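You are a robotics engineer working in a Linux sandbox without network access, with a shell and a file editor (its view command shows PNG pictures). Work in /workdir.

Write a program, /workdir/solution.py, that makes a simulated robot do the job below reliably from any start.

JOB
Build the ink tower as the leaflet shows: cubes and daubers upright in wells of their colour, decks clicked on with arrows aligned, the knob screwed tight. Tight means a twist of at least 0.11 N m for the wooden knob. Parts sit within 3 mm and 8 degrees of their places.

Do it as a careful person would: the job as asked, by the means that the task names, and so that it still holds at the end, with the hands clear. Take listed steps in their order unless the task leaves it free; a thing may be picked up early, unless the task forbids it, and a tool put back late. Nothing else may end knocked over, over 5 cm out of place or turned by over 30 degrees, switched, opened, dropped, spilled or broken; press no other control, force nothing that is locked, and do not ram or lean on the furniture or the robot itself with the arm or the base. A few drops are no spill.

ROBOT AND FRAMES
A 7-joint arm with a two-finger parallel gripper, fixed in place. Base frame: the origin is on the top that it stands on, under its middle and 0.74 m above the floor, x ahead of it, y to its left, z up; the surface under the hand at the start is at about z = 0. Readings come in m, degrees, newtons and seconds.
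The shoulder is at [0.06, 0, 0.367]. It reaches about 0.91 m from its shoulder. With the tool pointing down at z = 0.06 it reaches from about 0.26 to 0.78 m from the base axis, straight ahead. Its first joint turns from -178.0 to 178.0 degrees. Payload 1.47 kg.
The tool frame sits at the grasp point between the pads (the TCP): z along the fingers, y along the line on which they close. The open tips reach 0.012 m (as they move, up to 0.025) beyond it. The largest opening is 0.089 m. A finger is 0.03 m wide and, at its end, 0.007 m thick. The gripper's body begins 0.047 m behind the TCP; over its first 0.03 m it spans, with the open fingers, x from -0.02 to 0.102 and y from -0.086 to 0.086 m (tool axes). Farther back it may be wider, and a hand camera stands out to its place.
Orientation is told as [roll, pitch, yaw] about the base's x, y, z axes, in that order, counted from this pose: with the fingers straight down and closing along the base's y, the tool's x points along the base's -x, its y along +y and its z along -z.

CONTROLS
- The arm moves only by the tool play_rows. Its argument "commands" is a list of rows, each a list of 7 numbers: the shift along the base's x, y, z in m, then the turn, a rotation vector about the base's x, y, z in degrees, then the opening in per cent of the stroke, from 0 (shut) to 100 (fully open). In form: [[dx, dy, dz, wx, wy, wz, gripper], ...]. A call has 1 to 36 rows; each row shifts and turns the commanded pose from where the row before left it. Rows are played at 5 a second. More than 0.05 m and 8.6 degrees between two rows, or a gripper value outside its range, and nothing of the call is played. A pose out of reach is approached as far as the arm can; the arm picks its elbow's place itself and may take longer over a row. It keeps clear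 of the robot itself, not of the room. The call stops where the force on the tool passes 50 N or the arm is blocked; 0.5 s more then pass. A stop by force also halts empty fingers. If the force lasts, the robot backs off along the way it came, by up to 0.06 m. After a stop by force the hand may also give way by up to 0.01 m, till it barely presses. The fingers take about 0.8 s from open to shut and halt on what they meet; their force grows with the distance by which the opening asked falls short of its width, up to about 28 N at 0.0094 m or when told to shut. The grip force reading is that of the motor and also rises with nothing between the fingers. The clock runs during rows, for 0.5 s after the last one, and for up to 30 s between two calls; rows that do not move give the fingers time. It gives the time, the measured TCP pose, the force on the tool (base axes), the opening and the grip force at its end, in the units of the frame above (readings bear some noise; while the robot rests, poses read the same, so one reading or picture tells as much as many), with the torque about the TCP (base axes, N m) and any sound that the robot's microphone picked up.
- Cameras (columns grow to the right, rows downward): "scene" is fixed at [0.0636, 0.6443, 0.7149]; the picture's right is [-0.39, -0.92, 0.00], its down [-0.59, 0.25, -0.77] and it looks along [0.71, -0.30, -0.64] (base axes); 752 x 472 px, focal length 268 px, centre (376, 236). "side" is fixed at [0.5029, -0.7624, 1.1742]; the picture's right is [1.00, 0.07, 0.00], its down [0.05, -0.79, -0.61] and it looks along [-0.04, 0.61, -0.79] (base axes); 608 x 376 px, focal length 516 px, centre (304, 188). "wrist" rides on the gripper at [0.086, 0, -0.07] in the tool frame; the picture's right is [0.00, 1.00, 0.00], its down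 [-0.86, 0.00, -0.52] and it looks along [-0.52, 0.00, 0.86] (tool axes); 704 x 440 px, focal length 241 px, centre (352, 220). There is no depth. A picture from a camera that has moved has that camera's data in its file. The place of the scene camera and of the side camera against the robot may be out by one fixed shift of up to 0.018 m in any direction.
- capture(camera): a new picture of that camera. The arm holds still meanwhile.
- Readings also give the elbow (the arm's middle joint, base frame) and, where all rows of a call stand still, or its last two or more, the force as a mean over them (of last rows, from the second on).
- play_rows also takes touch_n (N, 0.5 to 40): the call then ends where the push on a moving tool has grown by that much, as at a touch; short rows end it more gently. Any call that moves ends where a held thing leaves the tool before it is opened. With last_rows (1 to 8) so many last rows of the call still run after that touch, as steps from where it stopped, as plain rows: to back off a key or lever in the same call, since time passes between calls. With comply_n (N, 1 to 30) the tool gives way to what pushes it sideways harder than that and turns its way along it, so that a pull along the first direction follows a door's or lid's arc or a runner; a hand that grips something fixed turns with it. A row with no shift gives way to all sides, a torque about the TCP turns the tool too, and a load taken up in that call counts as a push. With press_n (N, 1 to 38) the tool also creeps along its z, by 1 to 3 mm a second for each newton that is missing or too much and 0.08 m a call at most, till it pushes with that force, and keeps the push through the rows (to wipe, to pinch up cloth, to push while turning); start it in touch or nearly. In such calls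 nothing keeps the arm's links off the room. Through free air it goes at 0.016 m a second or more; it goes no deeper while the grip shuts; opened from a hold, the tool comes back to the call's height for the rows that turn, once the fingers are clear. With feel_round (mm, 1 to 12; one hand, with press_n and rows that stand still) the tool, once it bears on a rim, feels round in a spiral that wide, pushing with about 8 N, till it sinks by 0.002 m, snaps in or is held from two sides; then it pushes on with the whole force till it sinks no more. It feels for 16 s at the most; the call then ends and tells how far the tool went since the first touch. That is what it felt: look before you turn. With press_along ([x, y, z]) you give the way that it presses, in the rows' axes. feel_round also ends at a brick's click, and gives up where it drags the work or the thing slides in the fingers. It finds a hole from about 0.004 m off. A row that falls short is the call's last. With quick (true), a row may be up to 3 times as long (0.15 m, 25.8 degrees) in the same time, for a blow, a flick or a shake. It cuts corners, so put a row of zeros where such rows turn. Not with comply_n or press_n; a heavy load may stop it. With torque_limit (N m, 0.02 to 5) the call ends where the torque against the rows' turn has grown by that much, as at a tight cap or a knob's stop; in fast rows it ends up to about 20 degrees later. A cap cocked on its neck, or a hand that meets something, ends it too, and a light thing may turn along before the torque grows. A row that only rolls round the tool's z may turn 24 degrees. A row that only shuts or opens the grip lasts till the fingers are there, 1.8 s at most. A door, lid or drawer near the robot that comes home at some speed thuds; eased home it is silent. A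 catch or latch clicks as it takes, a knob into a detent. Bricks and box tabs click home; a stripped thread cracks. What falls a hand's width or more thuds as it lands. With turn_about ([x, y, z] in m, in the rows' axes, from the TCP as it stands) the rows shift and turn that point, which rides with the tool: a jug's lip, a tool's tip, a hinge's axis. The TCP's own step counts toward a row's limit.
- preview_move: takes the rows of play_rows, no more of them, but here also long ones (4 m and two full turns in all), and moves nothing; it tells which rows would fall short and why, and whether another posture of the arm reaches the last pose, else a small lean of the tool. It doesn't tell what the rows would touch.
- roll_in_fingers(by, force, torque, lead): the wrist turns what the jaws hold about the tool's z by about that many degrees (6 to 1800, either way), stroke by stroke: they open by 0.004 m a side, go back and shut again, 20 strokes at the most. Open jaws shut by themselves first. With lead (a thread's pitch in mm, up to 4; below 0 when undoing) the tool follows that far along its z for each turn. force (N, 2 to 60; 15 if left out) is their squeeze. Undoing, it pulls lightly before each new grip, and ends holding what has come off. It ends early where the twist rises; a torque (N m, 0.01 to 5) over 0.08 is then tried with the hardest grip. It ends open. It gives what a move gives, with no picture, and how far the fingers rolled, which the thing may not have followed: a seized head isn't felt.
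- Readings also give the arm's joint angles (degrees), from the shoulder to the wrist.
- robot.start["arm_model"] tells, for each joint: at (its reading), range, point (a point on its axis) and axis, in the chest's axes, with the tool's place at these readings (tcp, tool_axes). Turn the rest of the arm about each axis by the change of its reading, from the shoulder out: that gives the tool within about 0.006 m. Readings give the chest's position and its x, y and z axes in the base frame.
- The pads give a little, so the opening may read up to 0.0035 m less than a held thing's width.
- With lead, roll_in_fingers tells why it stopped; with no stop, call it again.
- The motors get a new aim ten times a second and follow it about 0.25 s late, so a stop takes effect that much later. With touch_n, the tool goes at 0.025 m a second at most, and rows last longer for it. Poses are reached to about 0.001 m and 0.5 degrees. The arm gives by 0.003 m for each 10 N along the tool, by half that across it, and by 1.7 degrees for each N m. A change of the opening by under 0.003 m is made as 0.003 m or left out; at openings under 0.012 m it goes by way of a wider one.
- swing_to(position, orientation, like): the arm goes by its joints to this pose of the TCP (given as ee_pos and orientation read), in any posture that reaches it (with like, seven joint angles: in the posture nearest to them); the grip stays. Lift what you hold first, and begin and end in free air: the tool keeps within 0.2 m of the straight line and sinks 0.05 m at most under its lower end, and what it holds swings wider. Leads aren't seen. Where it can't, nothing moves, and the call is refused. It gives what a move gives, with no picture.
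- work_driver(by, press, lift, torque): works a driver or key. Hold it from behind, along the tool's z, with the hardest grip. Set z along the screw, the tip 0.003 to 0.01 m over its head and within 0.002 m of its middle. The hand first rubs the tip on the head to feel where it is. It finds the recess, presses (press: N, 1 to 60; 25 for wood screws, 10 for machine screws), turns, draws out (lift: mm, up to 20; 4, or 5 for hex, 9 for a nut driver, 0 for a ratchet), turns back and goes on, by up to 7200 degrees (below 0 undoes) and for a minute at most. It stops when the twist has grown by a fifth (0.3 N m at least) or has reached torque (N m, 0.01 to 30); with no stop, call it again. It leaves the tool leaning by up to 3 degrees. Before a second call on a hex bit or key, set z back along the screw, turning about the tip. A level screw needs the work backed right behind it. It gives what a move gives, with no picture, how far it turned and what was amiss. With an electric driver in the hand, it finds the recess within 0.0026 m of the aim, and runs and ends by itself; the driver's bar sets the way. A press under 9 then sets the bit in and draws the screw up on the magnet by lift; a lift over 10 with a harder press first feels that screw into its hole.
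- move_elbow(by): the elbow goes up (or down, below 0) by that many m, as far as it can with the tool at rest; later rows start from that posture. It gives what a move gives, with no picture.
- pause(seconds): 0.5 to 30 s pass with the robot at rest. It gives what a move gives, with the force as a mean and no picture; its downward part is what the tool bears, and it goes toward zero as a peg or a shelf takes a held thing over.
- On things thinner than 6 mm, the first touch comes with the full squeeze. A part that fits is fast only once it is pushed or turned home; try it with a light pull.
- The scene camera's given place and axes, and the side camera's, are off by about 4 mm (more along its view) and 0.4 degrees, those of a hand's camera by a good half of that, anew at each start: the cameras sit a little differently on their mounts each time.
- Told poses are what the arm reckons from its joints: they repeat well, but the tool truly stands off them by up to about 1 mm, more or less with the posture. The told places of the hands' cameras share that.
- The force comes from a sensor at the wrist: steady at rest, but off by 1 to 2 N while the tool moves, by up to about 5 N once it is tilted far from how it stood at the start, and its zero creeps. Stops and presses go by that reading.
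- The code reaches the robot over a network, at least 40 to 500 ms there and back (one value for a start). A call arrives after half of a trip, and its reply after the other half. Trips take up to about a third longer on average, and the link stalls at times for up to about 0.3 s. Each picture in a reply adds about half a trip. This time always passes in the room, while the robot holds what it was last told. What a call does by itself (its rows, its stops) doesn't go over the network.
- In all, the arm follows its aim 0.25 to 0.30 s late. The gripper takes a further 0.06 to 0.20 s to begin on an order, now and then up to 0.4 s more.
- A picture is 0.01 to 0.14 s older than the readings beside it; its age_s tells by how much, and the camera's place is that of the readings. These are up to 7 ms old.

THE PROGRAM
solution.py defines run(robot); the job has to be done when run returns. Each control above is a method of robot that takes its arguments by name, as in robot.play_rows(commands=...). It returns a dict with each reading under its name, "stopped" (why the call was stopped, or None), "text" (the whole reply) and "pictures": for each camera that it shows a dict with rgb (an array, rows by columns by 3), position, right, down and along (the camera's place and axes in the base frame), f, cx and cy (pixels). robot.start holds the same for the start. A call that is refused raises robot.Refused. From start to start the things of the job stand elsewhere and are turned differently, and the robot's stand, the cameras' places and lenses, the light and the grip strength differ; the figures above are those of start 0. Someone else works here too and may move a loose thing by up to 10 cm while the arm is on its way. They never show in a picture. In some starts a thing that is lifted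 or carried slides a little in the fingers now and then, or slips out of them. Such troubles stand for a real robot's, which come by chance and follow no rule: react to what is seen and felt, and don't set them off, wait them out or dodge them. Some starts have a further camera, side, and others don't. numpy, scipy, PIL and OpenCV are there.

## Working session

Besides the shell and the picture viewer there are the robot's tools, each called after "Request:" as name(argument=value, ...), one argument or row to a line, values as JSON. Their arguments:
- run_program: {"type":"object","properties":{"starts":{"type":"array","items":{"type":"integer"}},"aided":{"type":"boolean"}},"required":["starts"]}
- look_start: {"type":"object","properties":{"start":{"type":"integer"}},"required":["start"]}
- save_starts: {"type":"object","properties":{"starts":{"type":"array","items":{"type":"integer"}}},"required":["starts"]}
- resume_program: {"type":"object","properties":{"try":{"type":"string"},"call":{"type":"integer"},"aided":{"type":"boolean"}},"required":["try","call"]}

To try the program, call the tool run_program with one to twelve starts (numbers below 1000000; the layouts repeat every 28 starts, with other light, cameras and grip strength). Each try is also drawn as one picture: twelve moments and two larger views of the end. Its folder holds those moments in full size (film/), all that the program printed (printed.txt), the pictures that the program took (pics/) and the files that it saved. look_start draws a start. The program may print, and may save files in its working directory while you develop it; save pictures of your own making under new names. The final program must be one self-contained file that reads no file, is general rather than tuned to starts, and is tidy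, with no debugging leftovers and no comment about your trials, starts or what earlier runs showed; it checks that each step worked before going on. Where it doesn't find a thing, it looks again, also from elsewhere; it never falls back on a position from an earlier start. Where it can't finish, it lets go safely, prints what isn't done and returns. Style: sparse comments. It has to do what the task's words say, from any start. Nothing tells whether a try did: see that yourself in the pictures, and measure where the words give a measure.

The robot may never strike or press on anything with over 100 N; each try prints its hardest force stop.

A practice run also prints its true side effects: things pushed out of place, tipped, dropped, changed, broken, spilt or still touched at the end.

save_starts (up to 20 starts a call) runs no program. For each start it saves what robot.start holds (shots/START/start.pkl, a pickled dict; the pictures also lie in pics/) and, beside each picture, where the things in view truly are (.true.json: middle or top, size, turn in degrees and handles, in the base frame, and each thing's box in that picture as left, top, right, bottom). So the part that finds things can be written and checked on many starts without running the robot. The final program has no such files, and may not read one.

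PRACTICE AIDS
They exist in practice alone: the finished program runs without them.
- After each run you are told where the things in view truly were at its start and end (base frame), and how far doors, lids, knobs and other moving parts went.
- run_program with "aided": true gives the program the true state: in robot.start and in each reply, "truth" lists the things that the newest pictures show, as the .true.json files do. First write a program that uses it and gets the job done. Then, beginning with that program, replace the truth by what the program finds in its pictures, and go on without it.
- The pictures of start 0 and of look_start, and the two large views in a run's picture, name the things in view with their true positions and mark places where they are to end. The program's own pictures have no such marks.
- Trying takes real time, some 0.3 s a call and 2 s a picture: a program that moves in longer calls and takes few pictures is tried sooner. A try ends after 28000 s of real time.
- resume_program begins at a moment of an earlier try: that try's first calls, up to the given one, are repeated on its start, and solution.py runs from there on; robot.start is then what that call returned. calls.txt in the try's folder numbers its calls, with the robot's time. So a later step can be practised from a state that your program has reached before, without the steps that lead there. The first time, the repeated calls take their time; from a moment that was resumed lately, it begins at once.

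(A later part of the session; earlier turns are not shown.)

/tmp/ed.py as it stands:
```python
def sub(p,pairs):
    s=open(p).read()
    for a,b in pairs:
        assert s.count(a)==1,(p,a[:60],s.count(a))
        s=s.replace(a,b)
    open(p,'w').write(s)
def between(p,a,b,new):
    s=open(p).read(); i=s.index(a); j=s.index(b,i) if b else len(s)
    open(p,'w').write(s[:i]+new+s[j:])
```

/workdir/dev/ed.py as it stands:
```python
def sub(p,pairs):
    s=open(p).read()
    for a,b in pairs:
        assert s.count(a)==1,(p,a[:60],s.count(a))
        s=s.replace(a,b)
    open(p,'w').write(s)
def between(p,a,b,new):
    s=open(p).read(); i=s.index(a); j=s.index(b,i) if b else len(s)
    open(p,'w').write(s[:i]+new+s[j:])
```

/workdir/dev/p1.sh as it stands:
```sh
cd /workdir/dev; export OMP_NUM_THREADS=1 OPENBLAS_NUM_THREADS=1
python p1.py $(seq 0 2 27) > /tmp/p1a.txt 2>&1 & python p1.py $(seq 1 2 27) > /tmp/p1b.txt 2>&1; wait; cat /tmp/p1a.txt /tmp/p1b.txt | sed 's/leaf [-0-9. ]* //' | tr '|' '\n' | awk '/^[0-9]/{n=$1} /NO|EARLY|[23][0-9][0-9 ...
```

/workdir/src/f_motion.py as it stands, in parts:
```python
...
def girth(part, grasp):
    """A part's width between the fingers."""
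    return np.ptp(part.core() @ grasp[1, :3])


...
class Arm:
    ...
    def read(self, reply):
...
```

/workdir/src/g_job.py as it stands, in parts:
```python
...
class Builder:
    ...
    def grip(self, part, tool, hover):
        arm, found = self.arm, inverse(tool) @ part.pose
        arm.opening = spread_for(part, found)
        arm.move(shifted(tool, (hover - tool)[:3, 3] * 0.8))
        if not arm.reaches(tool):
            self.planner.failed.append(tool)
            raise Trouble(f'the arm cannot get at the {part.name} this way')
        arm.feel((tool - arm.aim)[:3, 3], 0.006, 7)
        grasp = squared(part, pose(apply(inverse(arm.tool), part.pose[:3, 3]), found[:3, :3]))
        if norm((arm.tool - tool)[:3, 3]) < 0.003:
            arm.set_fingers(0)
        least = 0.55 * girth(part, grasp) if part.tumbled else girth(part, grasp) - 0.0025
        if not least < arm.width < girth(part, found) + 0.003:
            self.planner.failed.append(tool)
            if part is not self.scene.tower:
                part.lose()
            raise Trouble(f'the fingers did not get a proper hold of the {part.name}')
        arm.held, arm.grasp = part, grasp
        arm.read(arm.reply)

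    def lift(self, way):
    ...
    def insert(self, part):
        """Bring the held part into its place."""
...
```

```bash
cd /workdir; cat src/f_motion.py
```

```text
# ---------------------------------------------------------------- planning

# A way to stand at a part: the tool's pose there, the pose it comes from, and the posture for that.
Stance = namedtuple('Stance', 'cost tool hover posture')
EASY = 220
EASY_SEAT = 175
LEAN_COST = 4
TILTS = np.arange(-55.0, 56.0)


def cheapest(stances):
    return sorted(filter(None, stances), key=lambda s: s.cost)


def best_posture(tool, like, pull=0.1):
    """The cost of the most natural posture for a tool pose, and that posture."""
    last_joint = np.arange(-174.0, 175.0, 1.5)
    for fine in (False, True):
        q = postures(tool, last_joint)
        if not len(q):
            return np.inf, None
        # With the upper arm upright, joints 1 and 3 trade angles too fast for the coarse steps.
        shoulder = 1 if fine else np.clip(abs(q[:, 1]) / 25, 0.02, 1)
        clearance = self_clearance(*arm_frames(q))
        cost = shoulder * (abs(q[:, 2]) + 0.5 * abs(wrap(q[:, 0] - heading(tool[:3, 3] - SHOULDER)))) + 0.3 * abs(q[:, 4])
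        cost += 4 * np.maximum(q[:, 3] - 172, 0) + 4 * np.maximum(48 - q[:, 3], 0) + np.maximum(abs(q[:, 6]) - 155, 0)
        cost += 3 * np.maximum(-20 - q[:, 5], 0)
        cost += np.where(clearance < 0.008, np.inf, 3000 * np.maximum(0.03 - clearance, 0))
        change = abs(q - like)
        k = (cost + pull * (change.sum(1) - (1 - shoulder) * change[:, [0, 2]].sum(1))).argmin()
        last_joint = q[k, 6] + np.linspace(-1.5, 1.5, 121)
    return cost[k], q[k]


def best_stroke(tool, way, like):
    """The cost of coming straight in to a tool pose, and postures along the way."""
    costs, chain = [], [like]
    for share, pull in ((1, 0.1), (0.5, 1.5), (0, 1.5)):
        cost, q = best_posture(shifted(tool, way * share), chain[-1], pull)
        if cost == np.inf or (share < 1 and abs(q - chain[-1])[4:].max() > 60):
            return np.inf, None
        costs.append(cost + 25 * max(q[3] - 176, 0))
        chain.append(q)
    return (np.mean(costs) + max(costs)) / 2 + 0.08 * abs(chain[1] - like).sum(), np.array(chain[1:])


def pose_of(q):
    _, rot, tcp = arm_frames(q[None])
    return pose(tcp[0], rot[0])


def above(point, height, yaw, tilt=0.0, reach=(0.3, 0.6)):
    """A tool pose over a point, drawn into the ring that the arm reaches with ease."""
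    out = (point - SHOULDER) * (1, 1, 0)
    return tool_pose(SHOULDER * (1, 1, 0) + out * np.clip(norm(out), *reach) / norm(out) + UP * height, yaw, tilt)


def attitude(tool):
    """The yaw and tilt of a tool pose."""
    yaw = heading(tool[:3, 1]) - 90
    along = turn(2, -yaw) @ tool[:3, 2]
    return yaw, np.degrees(np.arctan2(-along[0], -along[2]))


def spheres_at(links_rot_tcp, balls):
    _, rot, tcp = links_rot_tcp
    return tcp[:, None] + np.einsum('nij,kj->nki', rot, balls[:, :3])


def girth(part, grasp):
    """A part's width between the fingers."""
    return np.ptp(part.core() @ grasp[1, :3])


def spread_for(part, grasp):
    """The opening with which the fingers go round a part."""
    return girth(part, grasp) + 0.014


def squared(part, grasp):
    """A part's pose in the tool frame once the jaws have squared it."""
    centre, rot = part.core().mean(0), grasp[:3, :3]
    rot = align(rot @ part.facing(rot[1], not part.is_deck), np.eye(3)[1]) @ rot
    return pose(apply(grasp, centre) * (1, 0, 1), rot) @ pose(-centre)


def grips(part, t):
    """Tool poses that take an upright part at pose t from straight above."""
    height = part.kind.tips + tip_reach(part.kind.width)
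    return [t @ tool_pose(UP * height, yaw) for yaw in range(0, 360, 90 if part.kind.repeat else 30)]


def ways_down(part, grasp, offsets=np.zeros((1, 3))):
    """For offsets of a held part in the fingers, and all TILTS: the cost of resting it on the table so."""
    up = (turn(1, TILTS) @ DOWN)[:, 2]
    own = up @ grasp[:3, :3]
    face, balls = part.upper_face(own), hand_spheres(girth(part, grasp))
    off = arc((own * face).sum(1))
    hand = (up @ balls[:, :3].T - balls[:, 3] - 0.005 * (balls[:, 3] > 0.008)).min(1)
    gap = hand - (up @ apply(grasp, part.model.hull).T).min(1) - offsets @ up.T
    cost = LEAN_COST * arc(face[:, 2]) + 8 * off + 0.6 * abs(TILTS) + 20000 * np.maximum(0.004 - gap, 0)
    return np.where((off < 13) & (gap > 0.001), cost, np.inf)


def holds(part, yaw, tilt):
    """Tool poses in one attitude whose pads hold a part as it lies: the best costs, one pose and its shifts."""
    tool = tool_pose(apply(part.pose, part.core().mean(0)), yaw, tilt)
    found = inverse(tool) @ part.pose
    grasp = squared(part, found)
    skew, width = arc(found[1, :3] @ grasp[1, :3]), girth(part, grasp)
    balls = hand_spheres(width)
    lowest = (apply(tool, balls[:, :3])[:, 2] - balls[:, 3])[balls[:, 3] < 0.008].min()
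    shifts = np.array([(x, 0, z) for x in np.arange(-0.021, 0.022, 0.003) for z in np.arange(-0.012, 0.019, 0.003)])
    shifts = (shifts - UP * tip_reach(width)) @ tool[:3, :3].T
    shifts[:, 2] = np.maximum(shifts[:, 2], 0.003 - lowest)
    offsets = -shifts @ tool[:3, :3]
    x, _, z = np.moveaxis(apply(grasp, part.patch()) + offsets[:, None], -1, 0)
    covered = ((abs(x) < 0.014) & (abs(z - tip_reach(width) + 0.015) < 0.014)).mean(1)
    cost = 350 * np.maximum(0.55 - covered, 0) + 1500 * abs(offsets[:, 0]) + 2.5 * skew + 0.9 * abs(tilt) + 120 * abs(grasp[1, 2])
    cost += ways_down(part, grasp, offsets).min(1) + np.where((covered < 0.2) | (skew > 32), np.inf, 0)
    best = np.argsort(cost)[:min(30, np.isfinite(cost).sum())]
    return cost[best], tool, shifts[best]


def following(tool, part, before):
    """A grip that was planned for a part's former pose, moved along with the part."""
    yaw = wrap(yaw_of(part.pose) - yaw_of(before), part.kind.repeat or 1e-9)
    return pose(part.middle(), turn(2, yaw)) @ shifted(tool, -apply(before, part.model.centre))


def load_of(part, grasp):
    balls = part.spheres()
    return np.c_[apply(grasp, balls[:, :3]), balls[:, 3]]


class Planner:
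    """Finds stances and ways that keep clear of the things in a scene."""

    def __init__(self, scene):
        self.scene = scene
        self.reset()

    def reset(self):
        self.failed, self.finger_room = [], 0.001

    def crowding(self, tool, balls, *skip, shifts=np.zeros(3)):
        """The cost of having the hand there, or at each of some shifts; inf if it would touch something."""
        points, radii = apply(tool, balls[:, :3]) + shifts[..., None, :], balls[:, 3]
        body = radii > 0.008
        gap, lifted = (self.scene.distance(points + UP * z, *skip) - radii for z in (0, 0.005))
        gap = np.where(body, np.minimum(gap, points[..., 2] - radii), gap)
        stand = (stand_distance(points) - radii).min(-1)
        tight = (1 - np.where(body, gap / 0.018, lifted / 0.007)).max(-1)
        touches = (gap < np.where(body, 0.003, self.finger_room)).any(-1) | (stand < 0.018)
        return np.where(touches, np.inf, 250 * np.maximum(tight, 0) ** 2 + 6000 * np.maximum(0.032 - stand, 0))

    def stance(self, part, tool, grasp, like, seat=False):
        """The best way in to a tool pose that takes, leaves or seats a part; None if there is none."""
        opening = part.kind.width + 0.008 if seat else spread_for(part, grasp)
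        balls = np.vstack([hand_spheres(opening), hand_spheres(girth(part, squared(part, grasp)))])
        loaded = balls if seat else np.vstack([balls, load_of(part, grasp)])
        tight = self.crowding(tool, balls, part)
        if tight == np.inf or not len(postures(tool)):
            return None
        habit = 150 * sum(abs(tool - t).max() < 0.02 for t in self.failed)
        out = (tool[:3, 3] - SHOULDER) * (1, 1, 0)
        sideways = (out - tool[:3, 1] * (out @ tool[:3, 1])) / norm(out) * np.sign(0.45 - norm(out))
        ways = [UP * 0.09, UP * 0.085 + sideways * 0.03, UP * 0.06 + sideways * 0.06]
        if abs(tool[2, 2]) < 0.99:
            ways.append(-tool[:3, 2] * 0.09)
        best = None
        for k, way in enumerate(ways[:1] if seat else ways):
            on_way = max(self.crowding(shifted(tool, way * 0.12), balls, part),
                         self.crowding(tool, loaded, part, shifts=np.outer((0.3, 0.5, 0.75, 1), way)).max())
            effort, chain = best_stroke(tool, way, like) if on_way < np.inf else (np.inf, None)
            if chain is None:
                continue
            links = arm_frames(chain)[0]
            if norm(links[0] - links[-1]).max() > 0.2 or (self.scene.distance(links, part) - LINK_RADII).min() < 0.015:
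                continue
            cost = float(max(tight, on_way)) + effort + habit + 20 * (k > 0)
            if best is None or cost < best.cost:
                best = Stance(cost, tool, shifted(tool, way), chain[0])
            if on_way <= tight + 20 and effort < 60:
                break
        return best

    def picks(self, part, t, like):
        """Stances that take an upright part at pose t from straight above, the best first."""
        return cheapest(self.stance(part, tool, inverse(tool) @ t, like) for tool in grips(part, t))

    def all_picks(self, part, like):
        """Stances that take a part in any grip, the best first; the more upright it can then be set down, the better."""
        options = [holds(part, yaw_of(part.pose) + yaw, sign * tilt) for yaw in range(0, 360, 15)
                   for tilt in (0, 15, 25, 33, 40, 47, 54) for sign in (1, -1)[:1 + (tilt > 0)]]
        found = []
        for cost, tool, shifts in sorted((o for o in options if len(o[0])), key=lambda o: o[0][0]):
            if len(found) >= 4 and found[3].cost < cost[0] + 120:
                break
            balls = hand_spheres(spread_for(part, inverse(tool) @ part.pose))
            if part.is_deck:
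                points = apply(inverse(part.pose), apply(tool, balls[:, :3]) + shifts[:, None])
                cost = np.where((part.model.distance(points) - balls[:, 3]).min(1) > 0.002, cost, np.inf)
            total = cost + self.crowding(tool, balls, part, shifts=shifts)
            k = total.argmin()
            tool = shifted(tool, shifts[k])
            stance = self.stance(part, tool, inverse(tool) @ part.pose, like) if total[k] < np.inf else None
            found = cheapest(found + [stance and stance._replace(cost=stance.cost + cost[k])])
        return found

    def seats(self, part, like, grasp=None):
        """Stances that put a part into its place, the best first; a deck's grasp leaves only one."""
        t = self.scene.tower.pose @ pose(part.place)
        tools = [t @ inverse(grasp)] if part.is_deck and grasp is not None else grips(part, t)
        found = filter(None, (self.stance(part, tool, inverse(tool) @ t, like, seat=True) for tool in tools))
        return cheapest(s._replace(cost=s.cost + 400 * (s.tool[:2, 0] @ (t - self.scene.tower.pose)[:2, 3])
                                   + (part.kind is KNOB) * max(s.posture[6] - 30, 0)) for s in found)

    def hardest_seat(self, shift=np.zeros(3), enough=np.inf):
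        """The cost of the hardest place that is still to be filled, if the tower were shifted."""
        hardest, like = 0.0, best_posture(above(self.scene.tower.pose[:3, 3], 0.2, 180), np.zeros(7))[1]
        for part in self.scene.loose:
            scene = self.scene.at_turn_of(part)
            scene.tower.pose, scene.loose = shifted(scene.tower.pose, shift), []
            hardest = max(hardest, min((s.cost for s in Planner(scene).seats(part, like)), default=np.inf))
            if hardest >= enough:
                break
        return hardest

    def slides_freely(self, shift):
        """Whether the tower can be shifted just above the table."""
        tower = self.scene.tower
        rim = apply(tower.pose, tower.spheres()[:, :3])
        points = rim + np.linspace(0, 1, 16)[:, None, None] * shift
        gap = np.minimum(self.scene.distance(points, tower), stand_distance(points)).min(1)
        return (gap > min(gap[0] - 0.001, 0.012)).all()

    def tower_shifts(self, wanted, away_from=SHOULDER):
        """Free shifts, the best first, that take the tower from a point to where no place costs more than wanted."""
        tower, tried = self.scene.tower, []
        spots = self.scene.table_spots(0.01)
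        shifts = (spots - tower.pose[:3, 3]) * (1, 1, 0)
        out, apart = (norm((spots - point)[:, :2]) for point in (SHOULDER, away_from))
        order = np.argsort(norm(shifts) - 0.5 * self.scene.distance(spots, tower))
        for shift in shifts[order][((out > 0.28) & (out < 0.58) & (apart > 0.18) & (abs(norm(shifts) - 0.12) < 0.105))[order]]:
            if len(tried) < 20 and all(norm(shift - other) > 0.025 for other in tried) and self.slides_freely(shift):
                tried.append(shift)
                if self.hardest_seat(shift, wanted) < wanted:
                    yield shift

    def passable(self, a, b, balls, held, widening):
        """Whether the arm can go by its joints from one posture to another, its clearances widening from the ends."""
        frames = arm_frames(np.linspace(a, b, int(abs(b - a).max() / 3) + 4))
        points = spheres_at(frames, balls)
        things = np.minimum((self.scene.distance(points, held) - balls[:, 3]).min(1),
                            (self.scene.distance(frames[0], held) - LINK_RADII).min(1))
        itself = np.minimum((stand_distance(points) - balls[:, 3]).min(1), self_clearance(*frames))
        height = (points[..., 2] - balls[:, 3]).min(1)
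        gone, left = (norm(points - points[k]).max(1) for k in (0, -1))
        return all((gap > np.minimum(np.minimum(gap[0] + slope * gone, gap[-1] + slope * left), wanted) - 0.004).all()
                   for gap, slope, wanted in ((things, widening, 0.028), (itself, 0, 0.03), (height, 0.1, 0.085)))

    def raised(self, q, by, ease, balls, held):
        """A higher posture, drawn by ease (0 to 1) towards an upright tool at a handy reach; None if there is none."""
        tool = pose_of(q)
        yaw, tilt = attitude(tool)
        tool = above(tool[:3, 3], min(tool[2, 3] + by, 0.4), yaw, tilt * (1 - ease), (0.14 + 0.2 * ease, 0.86 - 0.36 * ease))
        effort, posture = best_posture(tool, q, 0.6)
        return posture if effort < np.inf and self.crowding(tool, balls, held) < np.inf else None

    def route(self, start, goal, balls, held):
        """A clear chain of postures to a goal, with few and low stops; None if there is none."""
        stops = [self.raised(q, by, ease, balls, held) for by, ease in ((0.05, 0.45), (0.06, 0), (0.1, 0.65), (0.17, 0.9), (0.25, 1))
                 for q in (start, goal)]
        for widening in (0.1, 0.02):
            chains, unreached = [[start]], [q for q in stops if q is not None]
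            for chain in chains:
                if self.passable(chain[-1], goal, balls, held, widening):
                    return chain[1:] + [goal]
                clear = [self.passable(chain[-1], q, balls, held, widening) for q in unreached]
                chains += [chain + [q] for q, ok in zip(unreached, clear) if ok]
                unreached = [q for q, ok in zip(unreached, clear) if not ok]
        return None


# ---------------------------------------------------------------- the robot

class Arm:
    """The robot's readings, its moves and what it holds."""

    def __init__(self, robot, planner):
        self.robot, self.planner = robot, planner
        self.opening = STROKE
        self.held = self.grasp = None
        self.correction, self.offsets = np.eye(4), []
        self.read(robot.start)
        self.aim = self.tool

    def read(self, reply):
        self.reply, self.width, self.q = reply, reply['width'], np.array(reply['joint angles'])
        self.tool = pose(reply['ee_pos'], Rotation.from_euler('xyz', reply['orientation'], degrees=True).as_matrix() @ DOWN)
        if reply['stopped']:
            self.aim = self.tool
        if self.held:
            part = self.held
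            part.pose = part.last_seen = self.tool @ self.grasp
            if self.width < 0.008 or 'left the tool' in (reply['stopped'] or ''):
                self.held = None
                part.lose()
                raise Trouble(f'the {part.name} slipped out of the fingers')

    def spheres(self):
        balls = hand_spheres(np.clip(self.width, 0.01, STROKE))
        return np.vstack([balls, load_of(self.held, self.grasp)]) if self.held else balls

    def rows(self, goal, step):
        shift = goal[:3, 3] - self.aim[:3, 3]
        roll = Rotation.from_matrix(goal[:3, :3] @ self.aim[:3, :3].T).as_rotvec(degrees=True)
        count = int(np.clip(np.ceil(max(norm(shift) / step, norm(roll) / 8)), 1, 34))
        return [np.r_[shift / count, roll / count, min(100 * self.opening / STROKE, 100)].tolist()] * count

    def play(self, rows, **options):
        self.read(self.robot.play_rows(commands=rows, **options))
        LOG('      play', self.tool[:3, 3] * 1000, (self.tool - self.aim)[:3, 3] * 1000, self.width, self.reply['ft_force'], options or '', (self.reply['stopped'] or '')[:70], self.reply.get('heard', ''))  #D

    def move(self, goal, step=0.025, slack=0.003):
        """Go straight to a pose and settle there."""
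        for _ in range(2):
            rows, self.aim = self.rows(goal, step), goal
            self.play(rows + self.rows(goal, 1) * 2)
            if norm((self.tool - goal)[:3, 3]) < slack:
                return
            self.aim = self.tool
            if self.reply['stopped']:
                break
        raise Trouble('the arm fell short of its aim')

    def feel(self, shift, step, force):
        """Shift the tool till it meets this force; tells whether it did."""
        start, goal = self.aim, shifted(self.aim, shift)
        rows, self.aim = self.rows(goal, step), goal
        self.play(rows, touch_n=force)
        if self.reply['stopped']:
            self.aim = shifted(start, shift * ((self.tool - start)[:3, 3] @ shift) / (shift @ shift))
        return bool(self.reply['stopped'])

    def press(self, force, count=5, roll=0.0, **options):
        """Push along the fingers for some rows, then ease off; tells what was heard."""
        self.aim = self.aim @ pose(rot=turn(2, roll))
        row = np.r_[0, 0, 0, self.aim[:3, 2] * roll / count, 0].tolist()
        self.play([row] * count, press_n=force, **options)
        heard = self.reply.get('heard', '')
        self.play([[0] * 7] * 3, press_n=1.5)
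        self.aim = self.aim @ pose((0, 0, (inverse(self.aim) @ self.tool)[2, 3]))
        return heard

    def set_fingers(self, opening):
        self.opening = opening
        self.play(self.rows(self.aim, 1))

    def reaches(self, goal):
        return 'fall short' not in self.robot.preview_move(commands=self.rows(goal, 0.02))['text']

    def swing(self, goal):
        """Go by the joints to a posture, in pieces that stay near their straight lines."""
        for _ in range(6):
            path = np.linspace(self.q, goal, 21)
            tcp = arm_frames(path)[2]
            stops = [k for k in range(20, 2, -1) if (k == 20 or k < 17 and abs(path[k, 5]) > 10)
                     and norm(tcp[:k + 1] - np.linspace(tcp[0], tcp[k], k + 1)).max() < 0.16
                     and tcp[:k + 1, 2].min() > tcp[[0, k], 2].min() - 0.035]
            reached = next((k for k in stops[::2] if self.swing_to(path[k])), None)
            if reached in (None, 20):
                break
        return reached == 20

    def swing_to(self, q):
        tool = pose_of(q)
        angles = Rotation.from_matrix(tool[:3, :3] @ DOWN).as_euler('xyz', degrees=True)
        try:
            reply = self.robot.swing_to(position=tool[:3, 3].tolist(), orientation=angles.tolist(), like=q.tolist())
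        except self.robot.Refused:
            LOG('      REFUSED', self.q.round(), q.round())  #D
            return False
        self.aim = tool
        LOG('      swing', tool[:3, 3] * 1000, np.round(attitude(tool)), q.round(), 'dq %.0f' % abs(reply['joint angles'] - q).max(), reply['time'], (reply['stopped'] or '')[:90], reply.get('heard', ''))  #D
        self.read(reply)
        if reply['stopped']:
            raise Trouble('the arm was stopped on its way')
        return True

    def trace(self, goal):
        """Take the tool by straight steps along the way that the joints would take to a posture."""
        for q in np.linspace(self.q, goal, int(abs(goal - self.q).max() / 20) + 2)[1:]:
            self.move(pose_of(q), slack=0.01)

    def travel(self, goal):
        """Go to a posture; tells whether there was a clear way."""
        chain = self.planner.route(self.q, goal, self.spheres(), self.held)
        for q in chain or []:
            if not self.swing(q):
                self.trace(q)
        return chain is not None

    def look(self):
        """A picture; its camera's place, less its steady offset, also tells where the tool has settled."""
        picture = self.robot.capture(camera='wrist')['pictures']['wrist']
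        axes = Rotation.from_matrix(np.c_[picture['right'], picture['down'], picture['along']]).as_matrix()
        tool = pose(picture['position'], axes) @ inverse(CAMERA_MOUNT)
        self.offsets.append((tool - self.tool)[:3, 3])
        self.tool = shifted(tool, -np.mean(self.offsets, 0))
        return View(picture, self.tool, self.correction, np.clip(self.width, 0.002, STROKE))
```

```bash
cd /workdir; cat src/e_scene.py
```

```text
# ---------------------------------------------------------------- the things on the table

# width: between the fingers; hold: the heights between which the part has that width; tips: the
# fingertips' height in an upright grip; depth: how far the part sinks into its place;
# repeat: its symmetry in degrees, 0 if it is round; rests: the leans at which it can lie on
# the table; inks: the colours it comes in.
Kind = namedtuple('Kind', 'name width hold tips depth repeat rests inks')
CUBE = Kind('cube', 0.032, (0.002, 0.019), 0.0085, 0.006, 90, (0, 90, 180), INKS)
DAUBER = Kind('dauber', 0.0177, (0.002, 0.029), 0.013, 0.009, 0, (0, 90, 180), ['pink', 'red', 'green', 'blue'])
KNOB = Kind('knob', 0.03, (0.014, 0.025), 0.012, 0.009, 0, (0, 65, 90, 180), ['wood'])
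DECK = Kind('deck', 0.018, (0.015, 0.04), 0.02, 0.008, 360, (0,), None)


def yaw_of(t):
    """The heading of a standing or a fallen part."""
    return heading(t[:3, 2 if abs(t[2, 2]) < 0.7 else 0])


class Part:
    """A part, its pose if known, and the place in the tower where it belongs."""

    def __init__(self, name, kind, model, place=None):
        self.name, self.kind, self.model, self.place = name, kind, model, place
        self.is_deck = kind.name == 'deck'
        self.pose = self.last_seen = None
        self.tumbled = False

    def lose(self):
        """From now on it may lie in any way."""
        self.pose, self.tumbled = None, True

    def middle(self):
        return apply(self.pose, self.model.centre)

    def facing(self, v, ends=True):
        """Normals of the faces that lie nearest to these directions, in the part's frame."""
        side = v * (1, 1, 0)
        if self.kind.repeat:
            side = side * (np.arange(3) == abs(side).argmax(-1)[..., None])
        normal = np.where(ends & (abs(v[..., 2:]) > norm(side)[..., None]), v * UP, side)
        return normal / (norm(normal)[..., None] + 1e-12)

    def upper_face(self, up):
        """For directions of the vertical in the part's frame: what they become once it is let go."""
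        leans = np.radians(self.kind.rests)[:, None]
        rests = self.facing(up, False)[:, None] * np.sin(leans) + UP * np.cos(leans)
        return rests[np.arange(len(up)), (rests * up[:, None]).sum(-1).argmax(1)]

    def laid(self, rot, middle):
        """Rotations and middles, brought to rest on the table."""
        up = self.upper_face(rot[:, 2])
        height = -(up @ (self.model.hull - self.model.centre).T).min(1)
        return align(np.einsum('nij,nj->ni', rot, up), UP) @ rot, np.c_[middle[:, :2], height]

    def settled(self, t):
        """The pose in which the part comes to rest if it is let go just over the table."""
        rot, middle = self.laid(t[None, :3, :3], apply(t, self.model.centre)[None])
        return pose(middle[0], rot[0]) @ pose(-self.model.centre)

    def core(self):
        """Points round what comes between the fingers."""
        ring = (rectangle if self.kind.repeat else circle)(self.kind.width / 2)
        return np.array([(x, y, z) for x, y in ring for z in (self.kind.hold if self.is_deck else (0, self.model.high[2]))])

    def patch(self):
        """Points where the pads can get a hold."""
        across = np.linspace(-0.4, 0.4, 5) * self.kind.width if self.kind.repeat else [0]
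        return np.array([(x, y, z) for x in across for y in across for z in np.linspace(*self.kind.hold, 12)])

    def spheres(self):
        """Rows of x, y, z, radius that stand in for the part while it is carried."""
        low, high = self.model.low + 0.003, self.model.high - 0.003
        xs, ys = (np.linspace(low[k], high[k], int((high - low)[k] / 0.026) + 2) for k in (0, 1))
        zs = (low[2], high[2]) if self.tumbled and not self.is_deck else low[2:]
        return np.array([(x, y, z, 0.003) for x in xs for y in ys for z in zs])


def tower_parts():
    """The base, and the other parts in the leaflet's order."""
    base = Part('tower base', DECK._replace(hold=(0.025, 0.05)), deck_model(['pink', 'orange', 'red', 'purple'], 15, 51, 59))
    middle = Part('cube deck', DECK, deck_model(['yellow', 'green', 'teal', 'blue'], 5, 41, 49), UP * 0.051)
    top = Part('dauber deck', DECK._replace(hold=(0.025, 0.055), tips=0.028), deck_model(DAUBER.inks, 5, 56, 66, True), UP * 0.092)
    knob = Part('knob', KNOB, knob_model(), UP * 0.149)
    parts = []
    for level, floor, kind, model, above in ((base, 0.015, CUBE, cube_model, middle), (middle, 0.056, CUBE, cube_model, top),
                                             (top, 0.097, DAUBER, dauber_model, knob)):
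        parts += [Part(f'{ink} {kind.name}', kind, model(ink), np.r_[corner * WELL_PITCH, floor])
                  for ink, corner in zip(level.model.inks, CORNERS)] + [above]
    return base, parts


def find_leaflet(views):
    """The pose of the backdrop: a white board whose foot and sides border on bare table."""
    cell = 0.005
    grid = SHOULDER * (1, 1, 0) + np.stack([*np.meshgrid(*[np.arange(-1, 1, cell)] * 2), np.zeros((400, 400))], -1)
    ground, raised = (np.float32(np.clip(sum(v.paleness(grid + UP * z) for v in views), -1, 1)) for z in (0, 0.03))
    near = np.stack(np.meshgrid(*[np.arange(-56, 57) * cell] * 2), -1)
    best = -np.inf, None
    for yaw in np.arange(0, 360, 2.0):
        back, side = np.moveaxis(near @ turn(2, yaw)[:2, :2], -1, 0)
        foot = np.sign(back) * (abs(back) < 0.025) * (abs(side) < 0.21)
        ends = np.sign(0.21 - abs(side)) * (abs(back - 0.016) < 0.015) * (abs(abs(side) - 0.21) < 0.05)
        score = sum(cv2.filter2D(layer, -1, np.float32(kernel / abs(kernel).sum()))
                    for layer, kernel in ((ground, foot), (raised, ends)))
        score[grid[..., :2] @ turn(2, yaw)[:2, 0] < 0.15] = -np.inf
        at = np.unravel_index(score.argmax(), score.shape)
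        if score[at] > best[0]:
            best = score[at], pose(grid[at], turn(2, yaw) @ turn(0, 90))
    return best[1]


class Scene:
    """What is known to stand where."""

    def __init__(self):
        self.tower, self.loose = tower_parts()
        self.stand = stand_model(), np.eye(4)
        self.backdrop = []
        self.table = np.zeros((0, 2))

    def bodies(self, *skip):
        return [(p.model, p.pose) for p in [self.tower] + self.loose
                if p.pose is not None and p not in skip] + self.backdrop

    def occluders(self, *skip):
        return self.bodies(*skip) + [self.stand]

    def missing(self):
        return [p for p in [self.tower] + self.loose if p.pose is None]

    def distance(self, points, *skip):
        """How far these points are from the known things, up to 0.1 m."""
        nearest = np.full(points.shape[:-1], 0.1)
        for model, t in self.bodies(*skip):
            near = norm(points - apply(t, model.centre)) < model.radius + 0.1
            if near.any():
                nearest[near] = np.minimum(nearest[near], model.distance(apply(inverse(t), points[near])))
        return nearest

    def table_spots(self, pitch):
        """Points just over the table, within the area in which the things were first seen."""
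        hull = cv2.convexHull(np.float32(self.table))
        grid = np.stack(np.meshgrid(*[np.arange(-0.7, 0.7, pitch)] * 2), -1).reshape(-1, 2)
        return np.array([(x, y, 0.004) for x, y in grid if cv2.pointPolygonTest(hull, (x, y), True) > -0.01])

    def build_in(self, part):
        self.loose.remove(part)
        self.tower.model = self.tower.model.plus(part.model, part.place)
        if part.is_deck:
            self.tower.kind = DECK._replace(hold=np.add(part.kind.hold, part.place[2]))

    def without(self, *parts):
        """A copy of the scene to plan in."""
        scene = copy.copy(self)
        scene.tower, scene.loose = copy.copy(self.tower), [p for p in self.loose if p not in parts]
        return scene

    def at_turn_of(self, part):
        """The scene as it will be when a part is due."""
        scene = self.without()
        while scene.loose[0] is not part:
            scene.build_in(scene.loose[0])
        return scene

    def identify(self, part, view, poses, reach):
        """The best pose of a part near these, its likeness, and the share of its edges that show."""
        model, others = part.model, self.occluders(part)
        score, t = view.match(model, poses, reach, others)
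        if score is None or score < 0.3:
            return t, score, 0.0
        if part.is_deck and len(poses) > 1:
            t = view.match(model, [t @ pose(rot=turn(2, yaw)) for yaw in (-5, 0, 5)], 0.005, others)[1]
        t, share = view.fit(model, t, (5, 5, 0, 0, 0, 8 if part.kind.repeat else 0), others, reaches=(3, 2, 1.5))
        score = view.match(model, [t], 0, others)[0]
        if part.kind.inks and view.ink_at(model, t, others, part.kind.inks) != model.inks[0]:
            return t, 0.0, 0.0
        return t, score, share

    def vacant(self, part, t):
        """Whether a part could be there, given the other things."""
        middle = apply(t, part.model.centre) * (1, 1, 0) + UP * 0.004
        radius = min(part.model.high[0], 0.045) - 0.005
        return self.distance(middle[None], part)[0] > radius and stand_distance(middle) > radius

    def candidates(self, part, views):
        """Rated upright poses of a part, the rating being its likeness in the two best views."""
        deck, found, tried = part.is_deck, [], []
        others = self.occluders(part)
        seeds = [(view, point) for view in views for point in view.seeds(part.model, others, 2 if deck else 4)]
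        for view, point in sorted(seeds, key=lambda seed: norm(seed[0].camera[:3, 3] - seed[1])):
            if any(norm(point[:2] - p) < part.model.high[0] + 0.005 for p in tried):
                continue
            poses = [pose(point * (1, 1, 0), turn(2, yaw)) for yaw in range(0, part.kind.repeat or 1, 15)]
            t, score, share = self.identify(part, view, poses, 0.03 if deck else 0.015)
            if score is None or score < 0.55 or not self.vacant(part, t):
                continue
            tried.append(t[:2, 3])
            scores = [v.match(part.model, [t], 0.008, others)[0] for v in views
                      if v is not view and v.sees(part.model, t) > 0.7]
            second = max([s for s in scores if s is not None], default=score - 0.05)
            found.append(((score + second) / 2 + 0.15 * (share - 0.6), part, t))
        return found

    def find(self, parts, views):
        """Search whole pictures for standing parts, the large ones first."""
        found = []
        for kinds in (['deck'], ['cube'], ['dauber', 'knob']):
            rated = [c for p in parts if p.kind.name in kinds and not p.tumbled for c in self.candidates(p, views)]
            for rating, part, t in sorted(rated, key=lambda c: -c[0]):
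                if rating > (0.68 if kinds == ['deck'] else 0.7) and part not in found and self.vacant(part, t):
                    part.pose = part.last_seen = t
                    found.append(part)
                    LOG('      found', part.name, '%.2f' % rating, t[:3, 3]) if len(views) < 4 or rating < .8 else 0  #D

    def hunt(self, part, views, point, wanted):
        tower = self.tower
        things = [(p.model, p.pose) for p in [tower] + self.loose if p.pose is not None and p is not part]

        def allowed(points):
            over_tower = norm((points - tower.last_seen[:3, 3])[:, :2]) < 0.11
            ceiling = np.where(over_tower, tower.model.high[2] + 0.008, 0.025) + part.model.centre[2]
            return wanted(points) & (points[:, 2] < ceiling) & (norm(points - SHOULDER) < 1)

        return Hunt(part, views, things, self.backdrop + [self.stand], point, allowed, tower.last_seen @ pose(part.place))

    def likeness(self, part, t, views):
        scores = [view.match(part.model, [t], 0.003, self.occluders(part))[0] for view in views]
        return np.median([s for s in scores if s is not None] or [0])

    def glimpse(self, part, view, tried):
        """Where a picture seems to show a part in any pose, other than at these points; None if nowhere."""
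        def fresh(points):
            return np.all([norm((points - p)[:, :2]) > 0.03 for p in tried], 0)

        score, t = self.hunt(part, [view], view.ground(view.centre), fresh).best()
        LOG('      glimpse', part.name, apply(t, part.model.centre) * 1000, '%.4f %.2f' % (score, self.likeness(part, t, [view])))  #D
        return apply(t, part.model.centre) if score > 0 and self.likeness(part, t, [view]) > 0.55 else None

    def find_tumbled(self, part, views, point):
        """Work out how a part lies near a point: flat on the table, or propped on something."""
        hunt = self.hunt(part, views, point, lambda points: norm((points - point)[:, :2]) < 0.08)
        (flat_score, flat), (free_score, free) = hunt.best(flat=True), hunt.best()
        touches = self.distance(apply(free, part.model.edges[:, :3]), part).min() < 0.004
        propped = free_score > max(flat_score, 0) * (1.1 if touches else 2)
        t = free if propped else flat
        LOG('      hunt', part.name, len(views), 'flat %.4f %.0f free %.4f %.0f' % (flat_score, arc(flat[2, 2]), free_score, arc(free[2, 2])), propped, apply(t, part.model.centre) * 1000, 'like %.2f' % self.likeness(part, t, views))  #D
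        if max(flat_score, free_score) > 0 and self.likeness(part, t, views) > 0.6:
            part.tumbled = propped or t[2, 2] < 0.9
            part.pose = part.last_seen = t

    def at_home(self, part):
        """Whether a part that was found askew sits in its place after all, or just over it."""
        off = inverse(self.tower.pose @ pose(part.place)) @ part.pose
        raised = part.kind.depth + 0.002 if part.kind is KNOB else 0.003
        return norm(off[:2, 3]) < 0.003 and -0.003 < off[2, 3] < raised and arc(off[2, 2]) < 8 \
            and abs(wrap(heading(off[:, 0]), part.kind.repeat or 1)) < 8

    def confirm(self, part, view, reach=0.008):
        """Refine a part's pose: True if it shows there, False if it doesn't, None if out of sight."""
        if view.sees(part.model, part.pose) < 0.45:
            return None
        if part.tumbled:
            return self.likeness(part, part.pose, [view]) > 0.5
        t, score, share = self.identify(part, view, [part.pose], reach)
        LOG('      confirm', part.name, 'score %.2f share %.2f' % (score or -1, share), (t - part.pose)[:2, 3] * 1000) if (score or 0) + 0.4 * share < 0.95 else 0  #D
        if score is None:
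            return None
        if score + 0.4 * share < 0.82:
            return False
        part.pose = part.last_seen = t
        return True

    def update(self, view, around, *skip):
        """Check the things near a point, and find those that are no longer where they were."""
        near = [p for p in [self.tower] + self.loose
                if p.pose is not None and p not in skip and norm(p.pose[:2, 3] - around[:2]) < 0.2]
        measured = self.tower.pose
        doubtful = [p for p in near if self.confirm(p, view) is False]
        self.find(doubtful + self.missing(), [view])
        if measured is not None and norm((self.tower.pose - measured)[:3, 3]) < 0.005:
            self.tower.pose = measured
```

```bash
cd /workdir; cat > /tmp/e1.py <<'EOF'
import sys
sys.path.insert(0,'/workdir/dev')
from ed import *
sub('/workdir/src/g_job.py', [("""        arm.held, arm.grasp = part, grasp
        arm.read(arm.reply)
""", """        if arm.width > girth(part, grasp) + 0.004:
            part.tumbled = True
        arm.held, arm.grasp = part, grasp
        arm.read(arm.reply)
""")])
EOF
python3 /tmp/e1.py; sed -n 280,300p src/g_job.py; cat /tmp/head.py; cat dev/x3.py; cat dev/build.sh; cat dev/brief.sh
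```

```text
    def lift(self, way):
        """Lift the held part, unless it has got stuck, or even gone home."""
        arm, part = self.arm, self.arm.held
        if arm.reply['ft_force'][2] > 4:
            arm.press(1.5)
        goal, home = shifted(arm.aim, way), self.scene.at_home(part)
        if arm.feel(way * 0.012 / norm(way), 0.0015, 6):
            self.let_go(way)
            self.placed = part if home else None
            part.lose()
            raise Trouble(f'the {part.name} sticks where it lies')
        arm.move(goal)

    def fit_in_hand(self, view, drop, spread):
        """The held part's pose in the tool frame, sought this far down, and the share of its edges that show."""
        arm = self.arm
        t, share = view.fit(arm.held.model, shifted(arm.tool @ arm.grasp, -UP * drop), spread,
                            self.scene.occluders(arm.held), turn(2, attitude(arm.tool)[0]), (3, 2, 1.5))
        return inverse(arm.tool) @ t, share

SEED=1
PROB={'cube':0.3,'deck':0.5,'dauber':0.5,'knob':1}

_insert = Builder.insert
_done = set()
def _ins(b, part):
    if part.name in _done or _rng.random() > PROB[part.kind.name]:
        _done.add(part.name); return _insert(b, part)
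    _done.add(part.name); arm, tower = b.arm, b.scene.tower
    if _rng.random() < 0.55: dx, dy, h = 0, 0, _rng.uniform(0.025, 0.085)
    else: (dx, dy), h = _rng.uniform(-0.025, 0.025, 2), _rng.uniform(0.075, 0.09)
    rot = b.approach(part)
    seat = lambda z: pose(apply(tower.pose, part.place + (dx, dy, z)) - rot @ arm.grasp[:3, 3], rot)
    arm.move(seat(max(h, 0.075))); arm.move(seat(h))
    arm.held = None; part.lose(); LOG('   DROP', part.name, np.round((dx, dy, h), 3), 'call', NCALL())
    arm.set_fingers(min(arm.width + 0.012, STROKE)); arm.move(shifted(arm.aim, UP * 0.03)); arm.set_fingers(0)
    raise Trouble('dropped')
Builder.insert = _ins
def EXTRA(robot):
    global _rng
    _rng = np.random.default_rng(int(robot.start['pictures']['wrist']['rgb'].sum()))
    _run(robot)
#!/bin/bash
# dev/build.sh dev|final [extra.py]
cd /workdir
if [ "$1" = final ]; then cat src/*.py | grep -v '#D$' > solution.py; else cat src/*.py dev/rec.py $2 dev/tail.py > solution.py; fi
python -c "import ast;ast.parse(open('solution.py').read())"; wc -l solution.py
#!/bin/bash
# unusual lines of a run's log
for r in "$@"; do echo "#### $r"; python - /workdir/runs/$r*/my.txt <<'P'
import sys,re
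for f in sys.argv[1:]:
  cur=''; print('##',f.split('/')[-2])
  for l in open(f):
    l=l.rstrip(); n=[float(x) for x in re.findall(r'-?\d+\.?\d*',l)]; s=l.strip(); show=False
    if s.startswith('=='): cur=s[3:].split(' call')[0]; continue
    if s.startswith(('!!','hunt','glimpse','SLID','REFUSED','shift','felt','END','Trace','File','survey','calibrated','search','elbow','TRUE','DROP')) or 'Error' in s: show=True
    if s.startswith('pick') and n[0]>200: show=True
    if s.startswith('seat cost') and n[0]>180: show=True
    if s.startswith('tower [') and (max(map(abs,n[:2]))>1.5 or n[-1]<0.3): show=True
    if s.startswith('touched') and (n[2]>2.5 and 'knob' not in cur or max(map(abs,n[:2]))>1.3): show=True
    if s.startswith('verify') and (max(map(abs,n[:2]))>1.2 or n[-2]+.4*n[-1]<0.9): show=True
    if s.startswith('fast') and 'knob' not in cur: show=True
    if s.startswith('gripped') and max(map(abs,n[:2]))>2: show=True
    if show: print(cur[:12].ljust(12),s[:150])
P
done
```

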